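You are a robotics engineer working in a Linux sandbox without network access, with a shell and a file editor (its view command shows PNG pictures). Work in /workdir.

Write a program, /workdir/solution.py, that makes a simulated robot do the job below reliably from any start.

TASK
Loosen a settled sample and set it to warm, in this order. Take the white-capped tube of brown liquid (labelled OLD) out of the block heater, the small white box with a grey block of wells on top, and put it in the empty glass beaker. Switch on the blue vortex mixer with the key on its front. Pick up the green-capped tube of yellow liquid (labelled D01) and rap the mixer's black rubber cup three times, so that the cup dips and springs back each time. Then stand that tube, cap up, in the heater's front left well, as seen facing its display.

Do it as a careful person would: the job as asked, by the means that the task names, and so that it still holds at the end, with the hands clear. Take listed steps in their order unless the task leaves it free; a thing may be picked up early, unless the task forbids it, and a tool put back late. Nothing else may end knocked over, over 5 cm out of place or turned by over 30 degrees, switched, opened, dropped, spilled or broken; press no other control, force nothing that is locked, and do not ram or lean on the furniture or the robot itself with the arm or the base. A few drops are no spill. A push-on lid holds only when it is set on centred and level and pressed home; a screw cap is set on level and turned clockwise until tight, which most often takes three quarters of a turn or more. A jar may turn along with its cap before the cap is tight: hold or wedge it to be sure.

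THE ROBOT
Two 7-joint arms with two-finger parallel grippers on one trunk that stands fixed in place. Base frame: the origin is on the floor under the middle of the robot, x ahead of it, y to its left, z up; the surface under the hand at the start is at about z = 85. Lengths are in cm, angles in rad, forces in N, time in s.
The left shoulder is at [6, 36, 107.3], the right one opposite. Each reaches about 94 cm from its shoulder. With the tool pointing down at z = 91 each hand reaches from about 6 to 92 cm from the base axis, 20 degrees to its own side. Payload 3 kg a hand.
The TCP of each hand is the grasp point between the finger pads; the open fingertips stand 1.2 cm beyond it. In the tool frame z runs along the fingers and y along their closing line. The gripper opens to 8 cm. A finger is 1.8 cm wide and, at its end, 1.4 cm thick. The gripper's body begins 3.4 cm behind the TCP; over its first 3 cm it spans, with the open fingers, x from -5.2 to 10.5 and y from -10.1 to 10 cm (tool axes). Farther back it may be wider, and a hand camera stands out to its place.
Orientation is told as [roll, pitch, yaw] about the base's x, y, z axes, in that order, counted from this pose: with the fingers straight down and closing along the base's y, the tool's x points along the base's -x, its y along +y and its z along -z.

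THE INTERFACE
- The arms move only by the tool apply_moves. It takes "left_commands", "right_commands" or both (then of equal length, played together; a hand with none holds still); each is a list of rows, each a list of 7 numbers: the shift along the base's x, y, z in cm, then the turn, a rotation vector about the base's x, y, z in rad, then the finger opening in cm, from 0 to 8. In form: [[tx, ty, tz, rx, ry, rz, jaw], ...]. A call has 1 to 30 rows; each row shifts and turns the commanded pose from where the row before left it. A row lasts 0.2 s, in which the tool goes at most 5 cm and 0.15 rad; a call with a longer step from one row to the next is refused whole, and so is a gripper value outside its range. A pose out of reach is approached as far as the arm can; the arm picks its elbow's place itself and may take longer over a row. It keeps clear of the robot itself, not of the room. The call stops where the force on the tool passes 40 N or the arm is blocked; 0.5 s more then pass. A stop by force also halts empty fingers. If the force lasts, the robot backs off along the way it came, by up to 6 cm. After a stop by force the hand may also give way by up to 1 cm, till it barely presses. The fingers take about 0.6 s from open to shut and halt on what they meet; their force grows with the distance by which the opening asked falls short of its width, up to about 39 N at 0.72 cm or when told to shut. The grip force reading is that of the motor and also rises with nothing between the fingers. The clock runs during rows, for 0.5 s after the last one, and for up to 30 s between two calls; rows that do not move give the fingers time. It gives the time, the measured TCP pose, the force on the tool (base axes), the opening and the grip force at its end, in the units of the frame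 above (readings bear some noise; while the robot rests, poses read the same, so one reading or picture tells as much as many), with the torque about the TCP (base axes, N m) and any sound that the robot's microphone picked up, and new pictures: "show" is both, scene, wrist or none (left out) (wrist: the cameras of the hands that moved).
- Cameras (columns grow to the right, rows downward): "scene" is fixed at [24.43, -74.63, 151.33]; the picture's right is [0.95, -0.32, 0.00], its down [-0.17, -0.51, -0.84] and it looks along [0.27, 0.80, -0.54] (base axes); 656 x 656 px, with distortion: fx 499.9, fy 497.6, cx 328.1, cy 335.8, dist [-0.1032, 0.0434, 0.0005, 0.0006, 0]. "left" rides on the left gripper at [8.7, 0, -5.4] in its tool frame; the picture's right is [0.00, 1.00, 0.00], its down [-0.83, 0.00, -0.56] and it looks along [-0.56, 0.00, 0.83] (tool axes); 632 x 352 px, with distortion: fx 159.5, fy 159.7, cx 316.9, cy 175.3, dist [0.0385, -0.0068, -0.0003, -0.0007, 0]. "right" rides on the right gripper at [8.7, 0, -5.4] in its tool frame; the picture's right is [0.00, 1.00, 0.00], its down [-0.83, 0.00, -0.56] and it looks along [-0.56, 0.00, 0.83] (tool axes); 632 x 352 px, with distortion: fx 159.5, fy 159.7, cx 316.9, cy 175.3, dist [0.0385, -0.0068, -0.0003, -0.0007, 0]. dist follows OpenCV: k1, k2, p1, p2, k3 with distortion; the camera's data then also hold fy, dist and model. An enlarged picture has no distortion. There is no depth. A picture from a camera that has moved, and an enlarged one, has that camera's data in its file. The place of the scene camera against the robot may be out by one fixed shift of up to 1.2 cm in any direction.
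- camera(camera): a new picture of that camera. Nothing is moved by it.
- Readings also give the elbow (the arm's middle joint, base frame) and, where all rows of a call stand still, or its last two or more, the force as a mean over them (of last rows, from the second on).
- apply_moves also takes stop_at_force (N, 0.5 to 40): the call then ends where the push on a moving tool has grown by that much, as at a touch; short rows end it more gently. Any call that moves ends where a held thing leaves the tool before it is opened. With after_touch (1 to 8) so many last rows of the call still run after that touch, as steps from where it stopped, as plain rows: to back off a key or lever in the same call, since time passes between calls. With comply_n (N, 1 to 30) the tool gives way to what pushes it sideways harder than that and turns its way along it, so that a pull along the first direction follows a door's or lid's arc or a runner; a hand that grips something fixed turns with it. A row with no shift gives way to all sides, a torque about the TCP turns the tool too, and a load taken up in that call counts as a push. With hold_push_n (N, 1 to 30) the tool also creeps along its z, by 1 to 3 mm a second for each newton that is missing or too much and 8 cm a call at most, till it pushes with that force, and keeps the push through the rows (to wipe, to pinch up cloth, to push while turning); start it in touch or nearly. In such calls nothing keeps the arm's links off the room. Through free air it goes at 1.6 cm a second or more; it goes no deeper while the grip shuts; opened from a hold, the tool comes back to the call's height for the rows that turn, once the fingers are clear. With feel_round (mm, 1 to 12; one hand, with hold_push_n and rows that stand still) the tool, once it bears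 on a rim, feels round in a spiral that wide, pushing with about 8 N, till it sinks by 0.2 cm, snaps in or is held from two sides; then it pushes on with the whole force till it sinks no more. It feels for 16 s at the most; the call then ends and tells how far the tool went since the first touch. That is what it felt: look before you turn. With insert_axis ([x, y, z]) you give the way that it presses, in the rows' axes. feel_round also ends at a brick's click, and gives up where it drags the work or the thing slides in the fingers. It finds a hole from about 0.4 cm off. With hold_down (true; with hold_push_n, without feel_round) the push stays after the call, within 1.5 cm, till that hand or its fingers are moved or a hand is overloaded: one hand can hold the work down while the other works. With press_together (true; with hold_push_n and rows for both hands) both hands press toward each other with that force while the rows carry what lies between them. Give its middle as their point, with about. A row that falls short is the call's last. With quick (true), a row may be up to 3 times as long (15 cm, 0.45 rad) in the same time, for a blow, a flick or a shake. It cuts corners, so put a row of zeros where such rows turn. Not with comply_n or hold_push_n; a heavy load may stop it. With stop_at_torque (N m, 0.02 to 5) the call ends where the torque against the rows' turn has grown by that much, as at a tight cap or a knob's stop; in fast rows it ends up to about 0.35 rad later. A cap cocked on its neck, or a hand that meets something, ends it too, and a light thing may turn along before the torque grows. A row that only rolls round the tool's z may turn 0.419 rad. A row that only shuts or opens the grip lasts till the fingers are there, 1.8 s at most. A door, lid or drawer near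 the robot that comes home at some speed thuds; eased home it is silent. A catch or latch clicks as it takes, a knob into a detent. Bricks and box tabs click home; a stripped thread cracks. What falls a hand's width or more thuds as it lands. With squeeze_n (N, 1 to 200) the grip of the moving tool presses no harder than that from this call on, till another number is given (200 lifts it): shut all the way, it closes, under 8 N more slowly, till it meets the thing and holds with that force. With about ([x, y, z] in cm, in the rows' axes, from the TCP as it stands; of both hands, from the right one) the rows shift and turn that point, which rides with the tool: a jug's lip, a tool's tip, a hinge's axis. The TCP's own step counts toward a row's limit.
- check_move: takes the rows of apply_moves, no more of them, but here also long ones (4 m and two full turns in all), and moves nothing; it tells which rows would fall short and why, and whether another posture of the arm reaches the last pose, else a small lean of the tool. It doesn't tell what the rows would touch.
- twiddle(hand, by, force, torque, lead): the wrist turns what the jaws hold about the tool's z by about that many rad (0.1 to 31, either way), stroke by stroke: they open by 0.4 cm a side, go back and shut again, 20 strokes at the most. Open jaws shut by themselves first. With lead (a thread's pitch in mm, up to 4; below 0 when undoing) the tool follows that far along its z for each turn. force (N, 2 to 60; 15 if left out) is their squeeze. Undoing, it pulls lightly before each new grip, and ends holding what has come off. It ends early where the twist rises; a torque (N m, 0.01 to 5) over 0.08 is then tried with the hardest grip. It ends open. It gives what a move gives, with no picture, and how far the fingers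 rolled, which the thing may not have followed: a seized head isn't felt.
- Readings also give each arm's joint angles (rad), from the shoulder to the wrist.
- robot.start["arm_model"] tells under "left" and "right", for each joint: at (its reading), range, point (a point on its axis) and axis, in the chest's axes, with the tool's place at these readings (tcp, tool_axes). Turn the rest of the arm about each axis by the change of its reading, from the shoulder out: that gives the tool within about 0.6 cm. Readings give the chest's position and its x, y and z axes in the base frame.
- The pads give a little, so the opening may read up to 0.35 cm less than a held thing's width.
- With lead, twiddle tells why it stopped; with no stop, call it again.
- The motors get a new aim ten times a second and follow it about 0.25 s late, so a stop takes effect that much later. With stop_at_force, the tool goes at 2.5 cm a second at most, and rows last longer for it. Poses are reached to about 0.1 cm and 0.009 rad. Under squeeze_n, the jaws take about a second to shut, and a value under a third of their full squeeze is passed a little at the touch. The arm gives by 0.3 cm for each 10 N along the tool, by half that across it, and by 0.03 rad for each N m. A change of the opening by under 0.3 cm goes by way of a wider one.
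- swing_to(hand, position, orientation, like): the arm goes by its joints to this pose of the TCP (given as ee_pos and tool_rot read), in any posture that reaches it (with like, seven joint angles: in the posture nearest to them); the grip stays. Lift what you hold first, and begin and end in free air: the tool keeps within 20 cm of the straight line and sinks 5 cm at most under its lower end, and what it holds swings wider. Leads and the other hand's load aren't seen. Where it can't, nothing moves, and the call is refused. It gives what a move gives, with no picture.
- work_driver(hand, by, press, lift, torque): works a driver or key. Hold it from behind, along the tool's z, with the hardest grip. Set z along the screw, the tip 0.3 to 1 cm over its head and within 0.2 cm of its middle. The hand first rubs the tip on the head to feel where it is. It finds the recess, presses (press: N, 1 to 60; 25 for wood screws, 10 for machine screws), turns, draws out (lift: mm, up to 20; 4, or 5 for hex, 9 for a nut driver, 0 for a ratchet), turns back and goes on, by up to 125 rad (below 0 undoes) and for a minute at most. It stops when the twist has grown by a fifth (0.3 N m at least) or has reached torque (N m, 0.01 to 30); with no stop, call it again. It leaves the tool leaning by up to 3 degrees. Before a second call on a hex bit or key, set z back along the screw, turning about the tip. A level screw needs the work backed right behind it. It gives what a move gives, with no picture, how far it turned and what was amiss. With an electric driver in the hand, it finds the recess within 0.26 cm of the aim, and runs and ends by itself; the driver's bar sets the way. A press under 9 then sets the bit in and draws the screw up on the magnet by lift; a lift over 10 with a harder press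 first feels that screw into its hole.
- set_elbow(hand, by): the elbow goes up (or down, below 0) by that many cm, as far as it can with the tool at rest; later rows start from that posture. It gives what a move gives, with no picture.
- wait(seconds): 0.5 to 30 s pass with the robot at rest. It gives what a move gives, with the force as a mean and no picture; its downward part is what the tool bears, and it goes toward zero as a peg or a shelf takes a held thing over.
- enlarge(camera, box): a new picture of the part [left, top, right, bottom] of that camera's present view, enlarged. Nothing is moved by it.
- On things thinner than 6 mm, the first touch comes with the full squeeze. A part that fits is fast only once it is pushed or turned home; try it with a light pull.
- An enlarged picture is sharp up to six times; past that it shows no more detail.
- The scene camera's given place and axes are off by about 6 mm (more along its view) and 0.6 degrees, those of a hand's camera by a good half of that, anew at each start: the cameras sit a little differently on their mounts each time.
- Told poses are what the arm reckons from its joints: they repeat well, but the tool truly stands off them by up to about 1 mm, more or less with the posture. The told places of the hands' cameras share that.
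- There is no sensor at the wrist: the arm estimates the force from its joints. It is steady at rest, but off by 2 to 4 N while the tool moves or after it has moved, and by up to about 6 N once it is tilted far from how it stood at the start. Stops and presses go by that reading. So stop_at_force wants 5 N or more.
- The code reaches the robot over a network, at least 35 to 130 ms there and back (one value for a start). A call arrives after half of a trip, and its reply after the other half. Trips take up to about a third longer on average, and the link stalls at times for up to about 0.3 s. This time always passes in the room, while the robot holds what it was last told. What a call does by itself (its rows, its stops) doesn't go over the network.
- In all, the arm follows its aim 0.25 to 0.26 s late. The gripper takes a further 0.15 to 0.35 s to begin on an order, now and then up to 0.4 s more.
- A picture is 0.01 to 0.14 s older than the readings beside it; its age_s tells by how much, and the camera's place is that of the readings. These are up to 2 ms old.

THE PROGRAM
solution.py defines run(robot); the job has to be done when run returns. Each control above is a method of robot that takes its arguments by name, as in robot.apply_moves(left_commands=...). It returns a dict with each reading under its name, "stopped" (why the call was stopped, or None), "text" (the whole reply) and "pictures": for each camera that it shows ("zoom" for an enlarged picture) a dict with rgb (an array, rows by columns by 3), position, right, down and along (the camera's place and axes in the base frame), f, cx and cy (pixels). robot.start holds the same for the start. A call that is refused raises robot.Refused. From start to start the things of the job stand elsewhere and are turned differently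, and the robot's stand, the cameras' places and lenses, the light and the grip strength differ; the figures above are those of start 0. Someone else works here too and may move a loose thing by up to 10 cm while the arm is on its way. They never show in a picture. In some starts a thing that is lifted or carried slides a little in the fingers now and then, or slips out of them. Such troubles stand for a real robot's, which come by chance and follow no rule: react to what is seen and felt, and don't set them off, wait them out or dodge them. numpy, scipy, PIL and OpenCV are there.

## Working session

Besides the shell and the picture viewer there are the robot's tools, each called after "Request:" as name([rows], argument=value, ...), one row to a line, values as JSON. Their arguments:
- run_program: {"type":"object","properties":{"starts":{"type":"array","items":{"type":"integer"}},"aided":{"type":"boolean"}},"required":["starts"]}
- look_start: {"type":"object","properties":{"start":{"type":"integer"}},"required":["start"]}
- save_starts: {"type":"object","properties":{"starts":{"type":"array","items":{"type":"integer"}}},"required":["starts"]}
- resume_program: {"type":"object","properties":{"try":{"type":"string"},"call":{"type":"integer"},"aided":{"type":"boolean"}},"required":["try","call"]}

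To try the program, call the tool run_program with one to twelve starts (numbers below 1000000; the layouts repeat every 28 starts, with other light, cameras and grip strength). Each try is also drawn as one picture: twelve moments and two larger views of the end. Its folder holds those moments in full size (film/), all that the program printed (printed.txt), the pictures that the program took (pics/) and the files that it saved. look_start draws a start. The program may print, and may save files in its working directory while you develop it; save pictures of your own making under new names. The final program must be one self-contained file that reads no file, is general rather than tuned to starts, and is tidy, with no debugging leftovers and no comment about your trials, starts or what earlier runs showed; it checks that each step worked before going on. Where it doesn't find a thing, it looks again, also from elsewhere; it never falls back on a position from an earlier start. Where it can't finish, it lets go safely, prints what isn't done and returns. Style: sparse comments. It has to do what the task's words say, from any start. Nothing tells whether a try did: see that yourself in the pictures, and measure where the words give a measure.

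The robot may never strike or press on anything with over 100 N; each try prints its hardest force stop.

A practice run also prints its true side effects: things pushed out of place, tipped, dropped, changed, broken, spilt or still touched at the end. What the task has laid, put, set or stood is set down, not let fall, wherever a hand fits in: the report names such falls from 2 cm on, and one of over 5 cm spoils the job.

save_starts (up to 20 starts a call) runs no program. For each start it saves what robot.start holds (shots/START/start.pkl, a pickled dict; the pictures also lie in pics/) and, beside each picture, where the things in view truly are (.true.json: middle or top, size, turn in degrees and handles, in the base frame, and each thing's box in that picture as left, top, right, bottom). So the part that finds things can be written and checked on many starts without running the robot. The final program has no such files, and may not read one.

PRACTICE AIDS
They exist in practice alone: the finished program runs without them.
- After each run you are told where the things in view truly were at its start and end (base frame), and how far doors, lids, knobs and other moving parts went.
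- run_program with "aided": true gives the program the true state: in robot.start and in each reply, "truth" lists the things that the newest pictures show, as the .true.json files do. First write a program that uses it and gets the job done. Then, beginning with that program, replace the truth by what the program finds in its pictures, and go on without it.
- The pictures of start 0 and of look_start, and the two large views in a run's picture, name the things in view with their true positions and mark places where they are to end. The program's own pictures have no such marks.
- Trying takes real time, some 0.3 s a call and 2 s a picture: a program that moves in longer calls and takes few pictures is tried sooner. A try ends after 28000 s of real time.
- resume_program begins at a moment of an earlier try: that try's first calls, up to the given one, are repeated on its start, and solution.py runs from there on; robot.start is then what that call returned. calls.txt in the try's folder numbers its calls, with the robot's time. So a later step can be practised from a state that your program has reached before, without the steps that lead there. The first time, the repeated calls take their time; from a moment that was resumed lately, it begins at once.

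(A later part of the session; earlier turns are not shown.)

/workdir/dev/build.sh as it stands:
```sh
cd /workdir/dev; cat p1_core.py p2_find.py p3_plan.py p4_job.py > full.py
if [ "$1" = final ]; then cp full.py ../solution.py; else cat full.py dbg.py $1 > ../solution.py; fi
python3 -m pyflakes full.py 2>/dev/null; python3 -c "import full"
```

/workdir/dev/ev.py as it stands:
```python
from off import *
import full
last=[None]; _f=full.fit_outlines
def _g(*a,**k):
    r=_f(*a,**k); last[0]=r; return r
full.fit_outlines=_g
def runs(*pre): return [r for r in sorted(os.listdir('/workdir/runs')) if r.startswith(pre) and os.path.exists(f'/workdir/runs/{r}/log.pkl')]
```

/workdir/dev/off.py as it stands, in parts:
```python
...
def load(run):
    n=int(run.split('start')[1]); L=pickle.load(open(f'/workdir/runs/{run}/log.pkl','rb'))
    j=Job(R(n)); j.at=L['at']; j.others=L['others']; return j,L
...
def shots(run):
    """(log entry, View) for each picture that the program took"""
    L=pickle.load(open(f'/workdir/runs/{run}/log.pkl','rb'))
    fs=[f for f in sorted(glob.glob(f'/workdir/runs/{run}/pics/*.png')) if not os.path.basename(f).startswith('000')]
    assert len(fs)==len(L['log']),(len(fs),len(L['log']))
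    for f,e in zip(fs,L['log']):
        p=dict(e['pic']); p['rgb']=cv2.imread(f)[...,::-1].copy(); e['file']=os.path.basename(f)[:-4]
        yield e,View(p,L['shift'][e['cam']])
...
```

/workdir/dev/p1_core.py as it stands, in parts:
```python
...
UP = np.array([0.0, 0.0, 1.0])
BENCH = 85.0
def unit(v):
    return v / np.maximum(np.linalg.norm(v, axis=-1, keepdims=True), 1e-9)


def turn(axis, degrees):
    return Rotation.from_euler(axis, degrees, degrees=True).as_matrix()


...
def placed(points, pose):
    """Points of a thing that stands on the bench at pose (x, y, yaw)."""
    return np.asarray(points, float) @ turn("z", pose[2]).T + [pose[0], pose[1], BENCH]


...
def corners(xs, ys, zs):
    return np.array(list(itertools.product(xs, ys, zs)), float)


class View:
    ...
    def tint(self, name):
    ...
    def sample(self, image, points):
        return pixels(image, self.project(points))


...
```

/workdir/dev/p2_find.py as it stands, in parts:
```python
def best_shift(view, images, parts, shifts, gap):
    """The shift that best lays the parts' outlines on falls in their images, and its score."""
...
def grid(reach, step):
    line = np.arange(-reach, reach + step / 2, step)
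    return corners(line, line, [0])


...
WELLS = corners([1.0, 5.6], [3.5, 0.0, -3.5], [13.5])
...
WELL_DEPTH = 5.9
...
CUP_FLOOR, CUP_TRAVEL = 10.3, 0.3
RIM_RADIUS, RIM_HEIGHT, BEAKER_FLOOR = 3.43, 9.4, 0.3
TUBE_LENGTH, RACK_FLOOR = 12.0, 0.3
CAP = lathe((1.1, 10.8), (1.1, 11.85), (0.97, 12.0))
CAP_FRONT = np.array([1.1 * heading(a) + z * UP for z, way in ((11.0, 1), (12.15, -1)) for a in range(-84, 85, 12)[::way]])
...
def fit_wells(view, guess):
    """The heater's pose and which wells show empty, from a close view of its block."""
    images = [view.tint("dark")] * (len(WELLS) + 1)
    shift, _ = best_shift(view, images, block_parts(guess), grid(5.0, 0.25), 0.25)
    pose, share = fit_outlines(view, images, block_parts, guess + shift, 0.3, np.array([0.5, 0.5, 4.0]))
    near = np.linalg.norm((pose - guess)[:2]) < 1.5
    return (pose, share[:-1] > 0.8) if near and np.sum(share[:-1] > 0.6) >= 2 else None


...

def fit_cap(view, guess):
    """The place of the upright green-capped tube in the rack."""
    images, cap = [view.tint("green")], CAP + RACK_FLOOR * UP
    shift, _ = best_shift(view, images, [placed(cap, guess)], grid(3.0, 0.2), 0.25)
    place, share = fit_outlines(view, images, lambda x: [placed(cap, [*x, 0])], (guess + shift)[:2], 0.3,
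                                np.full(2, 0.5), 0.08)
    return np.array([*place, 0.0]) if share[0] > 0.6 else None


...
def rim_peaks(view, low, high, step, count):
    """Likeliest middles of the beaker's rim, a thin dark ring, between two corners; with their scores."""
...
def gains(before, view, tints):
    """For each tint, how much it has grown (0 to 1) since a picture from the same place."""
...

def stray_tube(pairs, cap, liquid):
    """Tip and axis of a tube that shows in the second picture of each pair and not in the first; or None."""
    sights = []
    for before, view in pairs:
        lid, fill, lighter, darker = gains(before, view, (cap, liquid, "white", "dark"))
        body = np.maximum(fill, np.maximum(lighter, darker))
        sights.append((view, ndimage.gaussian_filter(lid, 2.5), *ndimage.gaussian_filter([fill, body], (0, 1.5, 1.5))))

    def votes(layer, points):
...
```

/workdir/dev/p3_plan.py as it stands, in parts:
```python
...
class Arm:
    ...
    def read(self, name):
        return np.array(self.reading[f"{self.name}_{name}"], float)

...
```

View /workdir/dev/m.png

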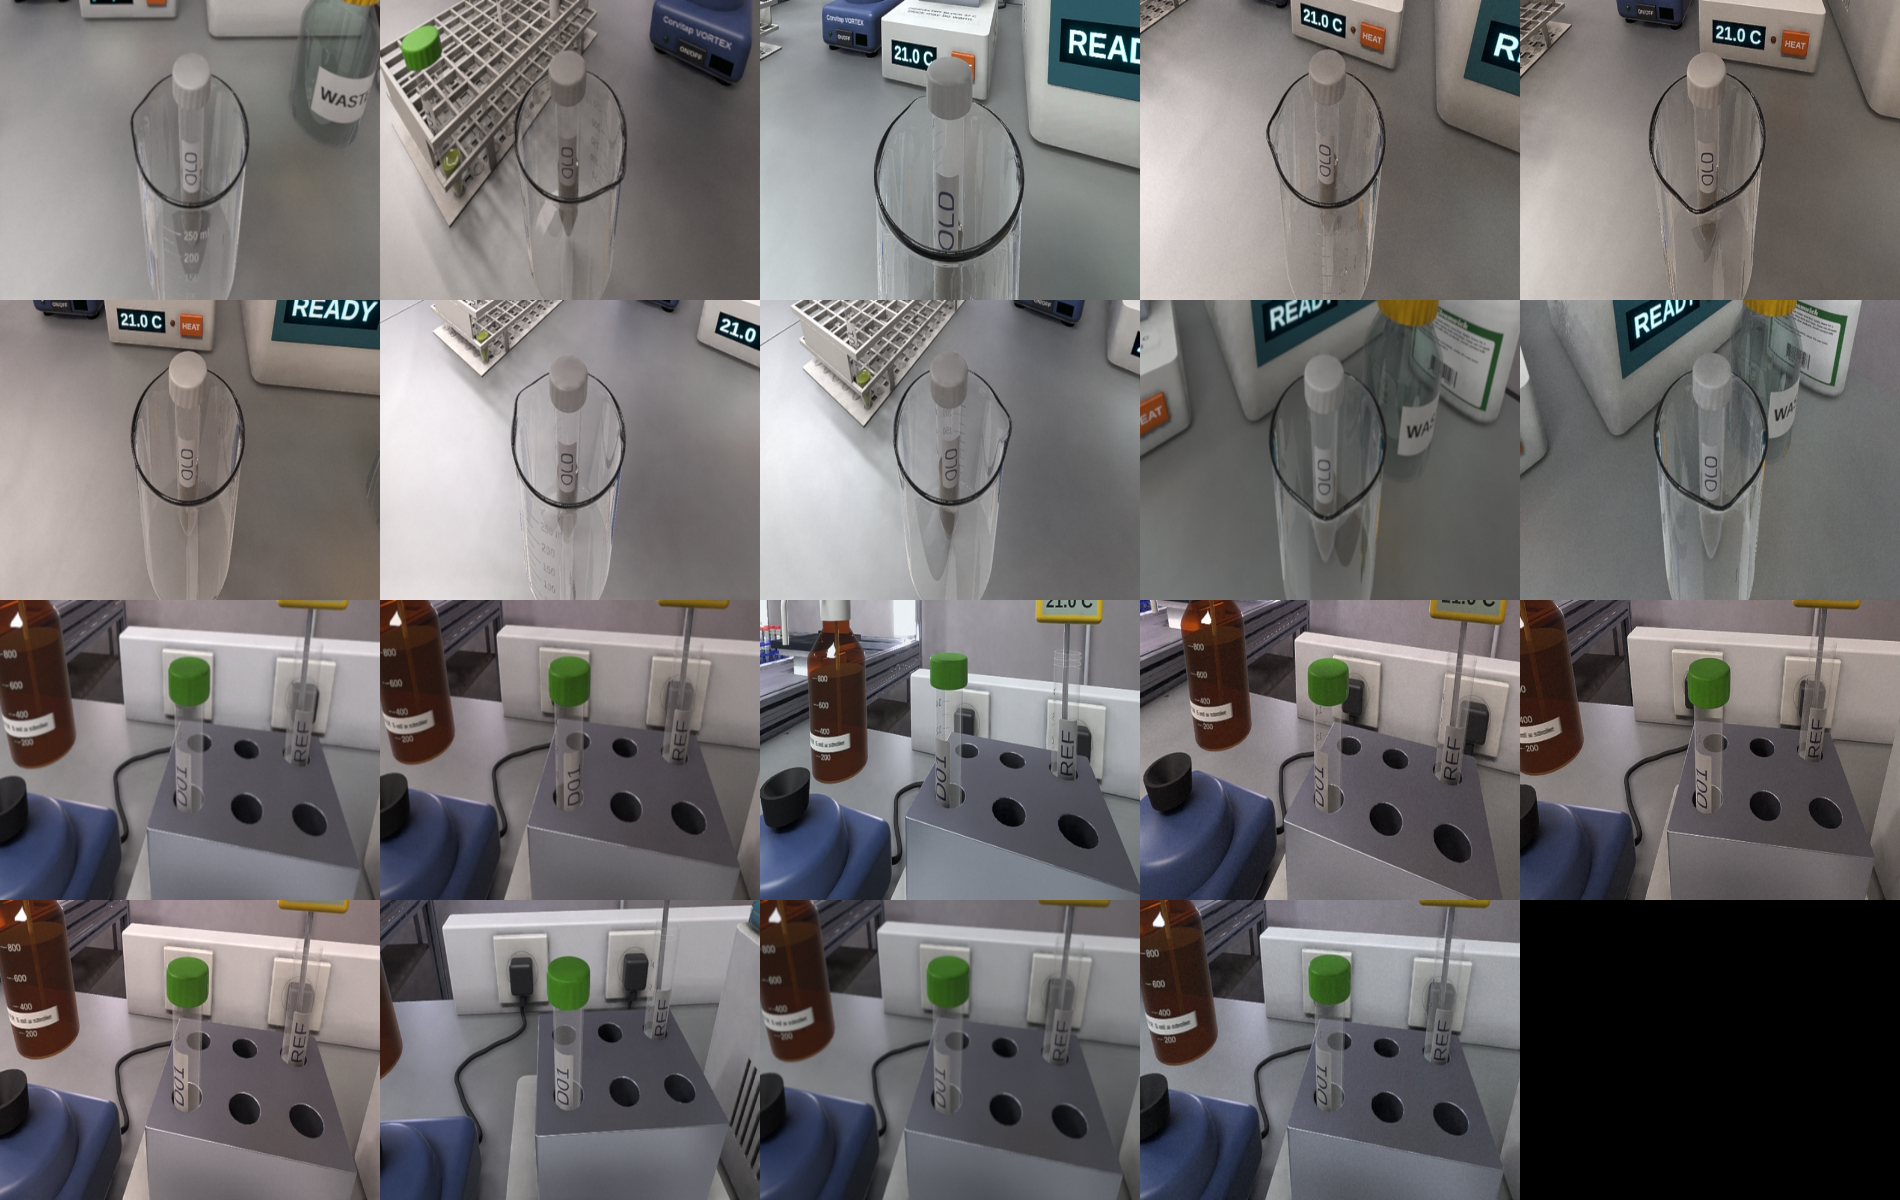

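```bash
cd /workdir/dev; cp p4_job.py p4_job.bak2; cp p2_find.py p2_find.bak2; cp p3_plan.py p3_plan.bak2
python3 - <<'E'
import re
s=open('p2_find.py').read()
i=s.index('def stray_tube')
s=s[:i]+'''def rested(tops, axes):
    """The middles of tubes' caps, moved up or down so that each tube rests on the nearest floor."""
    rise = CAP_HEIGHT * axes[..., 2:].clip(0) + TUBE_RADIUS * np.hypot(axes[..., :1], axes[..., 1:2])
    floor = FLOORS[np.argmin(abs(tops[..., 2:] - rise - FLOORS), -1)]
    return tops + (floor[..., None] + rise - tops[..., 2:]) * UP


def stray_tube(earlier, views, cap, liquid):
    """Tip and axis of a tube that shows in the views and not in the earlier ones; or None."""
    sights = []
    for before, view in zip(earlier, views):
        lid, fill, lighter, darker = gains(before, view, (cap, liquid, "white", "dark"))
        body = np.maximum(fill, np.maximum(lighter, darker))
        sights.append((view, ndimage.gaussian_filter(lid, 2.5), *ndimage.gaussian_filter([fill, body], (0, 1.5, 1.5))))

    def votes(layer, points):
        seen = np.sort([np.nan_to_num(sight[0].sample(sight[layer], points)) for sight in sights], axis=0)
        return seen[-3:].mean(0) / 2 + seen[-2] / 2

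    def best(tops, axes):
        def along(layer, *depths):
            return np.mean([votes(layer, tops - depth * axes) for depth in depths], 0)

        tops = rested(tops, axes)
        lid = along(1, 0)
        score = lid + along(2, 7.5, 9, 10) + along(3, 1.5, 3, 4.5, 6, 7.5, 9) - along(3, -2, 13) / 2
        k = np.argmax(np.minimum(score, 6 * lid))
        return tops[k], axes[k], min(score[k], 6 * lid[k])

    cells = np.stack(np.meshgrid(np.arange(24, 104, 0.7), np.arange(-66, 50, 0.7), BENCH + np.arange(1, 27, 0.7)), -1)
    likely = votes(1, cells) + votes(3, cells) / 2
    peaks = likely == ndimage.maximum_filter(likely, 3)
    tops = cells[peaks][np.argsort(-likely[peaks])[:60]]
    axes = np.array([turn("z", yaw) @ turn("y", lean) @ UP for lean in range(0, 101, 5)
                     for yaw in np.linspace(0, 360, int(72 * np.sin(np.radians(lean))) + 1, endpoint=False)])
    top, axis, score = best(np.repeat(tops, len(axes), 0), np.tile(axes, (len(tops), 1)))
    nudges = corners(*[[-1, 0, 1]] * 3)
    for step in (0.6, 0.6, 0.3, 0.3, 0.15, 0.15, 0.07):
        tops = np.repeat(top + step * nudges, len(nudges), 0)
        top, axis, score = best(tops, unit(tops - np.tile(top - 9 * axis + step * nudges, (len(nudges), 1))))
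    return (top - CAP_HEIGHT * axis, axis) if score > 1.2 else None
'''
s=s.replace('''TUBE_LENGTH, RACK_FLOOR = 12.0, 0.3
''','''TUBE_LENGTH, TUBE_RADIUS, CAP_HEIGHT, RACK_FLOOR = 12.0, 0.8, 11.4, 0.3
FLOORS = BENCH + np.array([0.0, 7.0, WELLS[0, 2] - WELL_DEPTH, CUP_FLOOR, WELLS[0, 2]])
''')
s=s.replace('''    """The heater's pose and which wells show empty, from a close view of its block."""''','''    """The heater's pose from a close view of its block."""''')
s=s.replace('''    near = np.linalg.norm((pose - guess)[:2]) < 1.5
    return (pose, share[:-1] > 0.8) if near and np.sum(share[:-1] > 0.6) >= 2 else None
''','''    return pose if np.linalg.norm((pose - guess)[:2]) < 1.5 and np.sum(share[:-1] > 0.6) >= 2 else None


def capped_well(views, heater):
    """Which well a white cap stands over."""
    caps = [CAP + well - WELL_DEPTH * UP for well in placed(WELLS, heater)]
    scores = [[best_shift(view, [view.tint("white")], [cap], grid(0.6, 0.3), 0.35)[1] for cap in caps] for view in views]
    return int(np.argmax(np.sum(scores, 0)))
''')
s=s.replace('''def fit_cap(view, guess):
    """The place of the upright green-capped tube in the rack."""
    images, cap = [view.tint("green")], CAP + RACK_FLOOR * UP''','''def fit_cap(view, guess, floor=RACK_FLOOR):
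    """The place of the green-capped tube, standing that high over the bench."""
    images, cap = [view.tint("green")], CAP + floor * UP''')
open('p2_find.py','w').write(s)
E
sh build.sh
cat > s1.py <<'E'
from ev import *
import time,sys,full
_m=min
for run in runs(*sys.argv[1:]):
    S=list(shots(run))
    bef=[v for e,v in S if e['who'][:2]==['look','survey'] and e['cam']=='right'][-4:]
    aft=[(e,v) for e,v in S if e['who'][:2]==['look','_w']]
    if len(aft)<4: print(run,'no after'); continue
    which=open(f'/workdir/runs/{run}/printed.txt').read()
    old='DROP OLD' in which
    t=time.time(); sc=[0]
    def mm(*a): sc[0]=a; return _m(*a)
    full.min=mm
    r=stray_tube(bef,[v for e,v in aft],*(("white","brown") if old else ("green","yellow")))
    del full.min
    dt=time.time()-t
    T={}
    for e,v in aft:
        for x in e['truth'] or []:
            if 'tube' in x['name']: T[(x['name'],tuple(np.round(x['centre'])))]=x
    if r is None: print(run,old,None,np.round(sc[0],2)); continue
    tip,ax=r
    mid=tip+5.9*ax; top=tip+11.4*ax
    near=sorted(T.values(),key=lambda x:np.linalg.norm(x['centre']-mid))[:2]
    print(run,'OLD' if old else 'D01','mid',mid,'top',top,'ax',ax,np.round(sc[0],2),'t %.1f'%dt,[x['centre'] for x in near])
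E
python3 s1.py 016
cat > s4.py <<'E'
from ev import *
for run in runs('013','014','015','016'):
    S=list(shots(run)); L=pickle.load(open(f'/workdir/runs/{run}/log.pkl','rb'))
    views=[v for e,v in S if e['who'][:2]==['look','survey'] and e['cam']=='right'][-4:]
    h=L['at']['heater']
    caps = [CAP + well - WELL_DEPTH * UP for well in placed(WELLS, h)]
    sc=np.sum([[best_shift(view, [view.tint("white")], [cap], grid(0.6, 0.3), 0.35)[1] for cap in caps] for view in views],0)
    o=[run,sc,'%.2f'%(sc[0]-sc[1:].max())]
    z=[v for e,v in S if e['who'][:2]==['zoom','put_in_beaker']]
    if len(z)>1:
        p=rim_peaks(z[-1],L['at']['beaker']-3,L['at']['beaker']+3,0.06,1); o+=[(p[0][0]-L['at']['beaker'])[:2],'%.2f'%p[0][1]] if p else [None]
    z=[v for e,v in S if e['who'][:2]==['zoom','stand_in_well']]
    if len(z)>1:
        w=placed(WELLS[0],h)*[1,1,0]; p=fit_cap(z[-1],w,7.6); o+=[None if p is None else (p-w)[:2],last[0][1]]
    print(*o)
E
python3 s4.py
```

```text
016_start1011 False None [0.89 3.64]
016_start1012 OLD mid [ 59.27 -35.71  90.93] top [ 59.55 -35.68  96.43] ax [0.05 0.01 1.  ] [1.75 5.3 ] t 2.1 [[59.5, -35.6, 90.9], [59.5, -35.6, 96.4]]
016_start1013 True None [0.48 1.41]
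016_start1014 OLD mid [ 59.15 -10.32  90.95] top [ 59.55 -10.6   96.43] ax [ 0.07 -0.05  1.  ] [1.97 5.3 ] t 1.4 [[59.2, -10.1, 90.9], [59.2, -10.1, 96.4]]
016_start1015 no after
016_start1016 D01 mid [61.92 -5.93 90.93] top [62.1  -5.72 96.43] ax [0.03 0.04 1.  ] [2.44 5.85] t 1.5 [[62.1, -6.3, 90.9], [62.1, -6.3, 96.4]]
016_start1017 True None [0.48 0.79]
016_start1018 OLD mid [ 68.86 -15.25  86.3 ] top [68.65 -9.77 86.76] ax [-0.04  1.    0.08] [2.21 3.2 ] t 1.5 [[69.3, -15.2, 85.9], [69.2, -9.7, 86.1]]
016_start1019 OLD mid [ 59.18 -12.96  86.22] top [ 53.7  -12.72  86.6 ] ax [-1.    0.04  0.07] [2.4  4.05] t 1.5 [[59.6, -13.1, 85.9], [54.1, -12.9, 86.1]]
016_start1020 True None [0.48 1.82]
016_start1021 D01 mid [59.39  9.9  90.95] top [59.6  10.57 96.41] ax [0.04 0.12 0.99] [1.99 5.46] t 1.4 [[59.3, 9.8, 90.9], [59.3, 9.8, 96.4]]
016_start1022 D01 mid [ 77.68 -17.05  90.93] top [ 77.87 -16.98  96.42] ax [0.03 0.01 1.  ] [2.05 5.48] t 1.5 [[77.6, -17.0, 90.9], [77.6, -17.0, 96.4]]
013_start20 [1.09 0.26 0.26 0.23 0.35 0.31] 0.74 [ 0.07 -0.05] 0.38 [ 0.09 -0.11] [1.]
013_start24 [0.85 0.45 0.1  0.41 0.34 0.36] 0.40 [0.01 0.19] 0.48
013_start30 [0.87 0.17 0.08 0.01 0.28 0.32] 0.55 [0.07 0.01] 0.47
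013_start31 [1.38 0.35 0.17 0.03 0.19 0.16] 1.03 [0.01 0.07] 0.45 [0.19 0.11] [1.]
013_start34 [1.32 0.32 0.14 0.09 0.15 0.18] 1.00 [ 0.19 -0.05] 0.44 [0.13 0.05] [1.]
013_start36 [1.35 0.21 0.23 0.19 0.16 0.3 ] 1.05 [ 0.01 -0.05] 0.44 [0.19 0.09] [0.9]
013_start42 [1.38 0.33 0.17 0.07 0.23 0.21] 1.06 [0.13 0.13] 0.39 [0.17 0.03] [1.]
013_start7 [1.27 0.36 0.17 0.15 0.07 0.17] 0.91
014_start101 [1.3  0.26 0.13 0.02 0.12 0.14] 1.04 [ 0.01 -0.05] 0.43 [0.27 0.03] [1.]
014_start202 [1.27 0.34 0.13 0.09 0.12 0.19] 0.93 [0.07 0.07] 0.45 [ 0.22 -0.03] [1.]
014_start24 [0.82 0.45 0.1  0.36 0.33 0.4 ] 0.37 [0.01 0.01] 0.48 [0.29 0.16] [1.]
014_start30 [0.87 0.18 0.07 0.02 0.23 0.34] 0.53 [0.01 0.01] 0.48 [0.17 0.11] [1.]
014_start303 [1.33 0.2  0.23 0.12 0.01 0.33] 1.00 [-0.05  0.07] 0.42 [ 0.25 -0.03] [0.94]
014_start404 [1.3  0.33 0.16 0.18 0.18 0.18] 0.96 [0.01 0.01] 0.48 [0.37 0.04] [0.98]
014_start505 [1.31 0.29 0.15 0.07 0.15 0.17] 1.02 [ 0.01 -0.05] 0.43
014_start606 [1.28 0.27 0.26 0.16 0.07 0.3 ] 0.98 [-0.05  0.01] 0.37 [0.3  0.06] [1.]
014_start7 [1.29 0.35 0.16 0.09 0.09 0.16] 0.94 [0.07 0.01] 0.37 [0.41 0.02] [0.96]
014_start707 [1.34 0.29 0.15 0.05 0.17 0.14] 1.04 [ 0.01 -0.05] 0.38 [0.33 0.15] [1.]
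015_start1001 [1.05 0.21 0.24 0.15 0.01 0.2 ] 0.81
015_start1002 [1.3  0.3  0.15 0.12 0.18 0.15] 1.00
015_start1003 [1.32 0.21 0.25 0.15 0.07 0.29] 1.02
015_start1004 [0.7  0.25 0.12 0.21 0.36 0.36] 0.34
015_start1005 [1.31 0.34 0.16 0.06 0.14 0.16] 0.97
015_start1006 [1.31 0.21 0.2  0.12 0.02 0.27] 1.04
015_start1007 [0.85 0.19 0.19 0.12 0.03 0.32] 0.53
015_start1008 [ 1.34  0.27  0.14 -0.01  0.13  0.16] 1.08
015_start1009 [1.3  0.26 0.16 0.13 0.16 0.17] 1.04
015_start1010 [0.97 0.19 0.16 0.16 0.21 0.29] 0.67
016_start1011 [1.37 0.31 0.18 0.14 0.17 0.14] 1.06 [ 0.13 -0.11] 0.45
016_start1012 [1.31 0.26 0.13 0.01 0.16 0.19] 1.05
016_start1013 [ 1.31  0.25  0.16 -0.02  0.12  0.15] 1.07
016_start1014 [1.33 0.31 0.17 0.03 0.11 0.14] 1.02
016_start1015 [1.36 0.28 0.15 0.06 0.18 0.19] 1.08 [0.07 0.01] 0.41 [ 0.22 -0.  ] [1.]
016_start1016 [1.33 0.19 0.21 0.13 0.04 0.32] 1.01 [0.01 0.01] 0.44
016_start1017 [1.36 0.33 0.16 0.03 0.27 0.26] 1.03
016_start1018 [1.08 0.27 0.29 0.16 0.1  0.26] 0.79
016_start1019 [1.02 0.31 0.17 0.15 0.41 0.2 ] 0.60
016_start1020 [1.4  0.3  0.16 0.05 0.2  0.23] 1.10
016_start1021 [1.   0.35 0.35 0.23 0.39 0.38] 0.61 [-0.05  0.01] 0.44
016_start1022 [1.36 0.34 0.21 0.17 0.17 0.18] 1.01 [0.01 0.01] 0.44
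```

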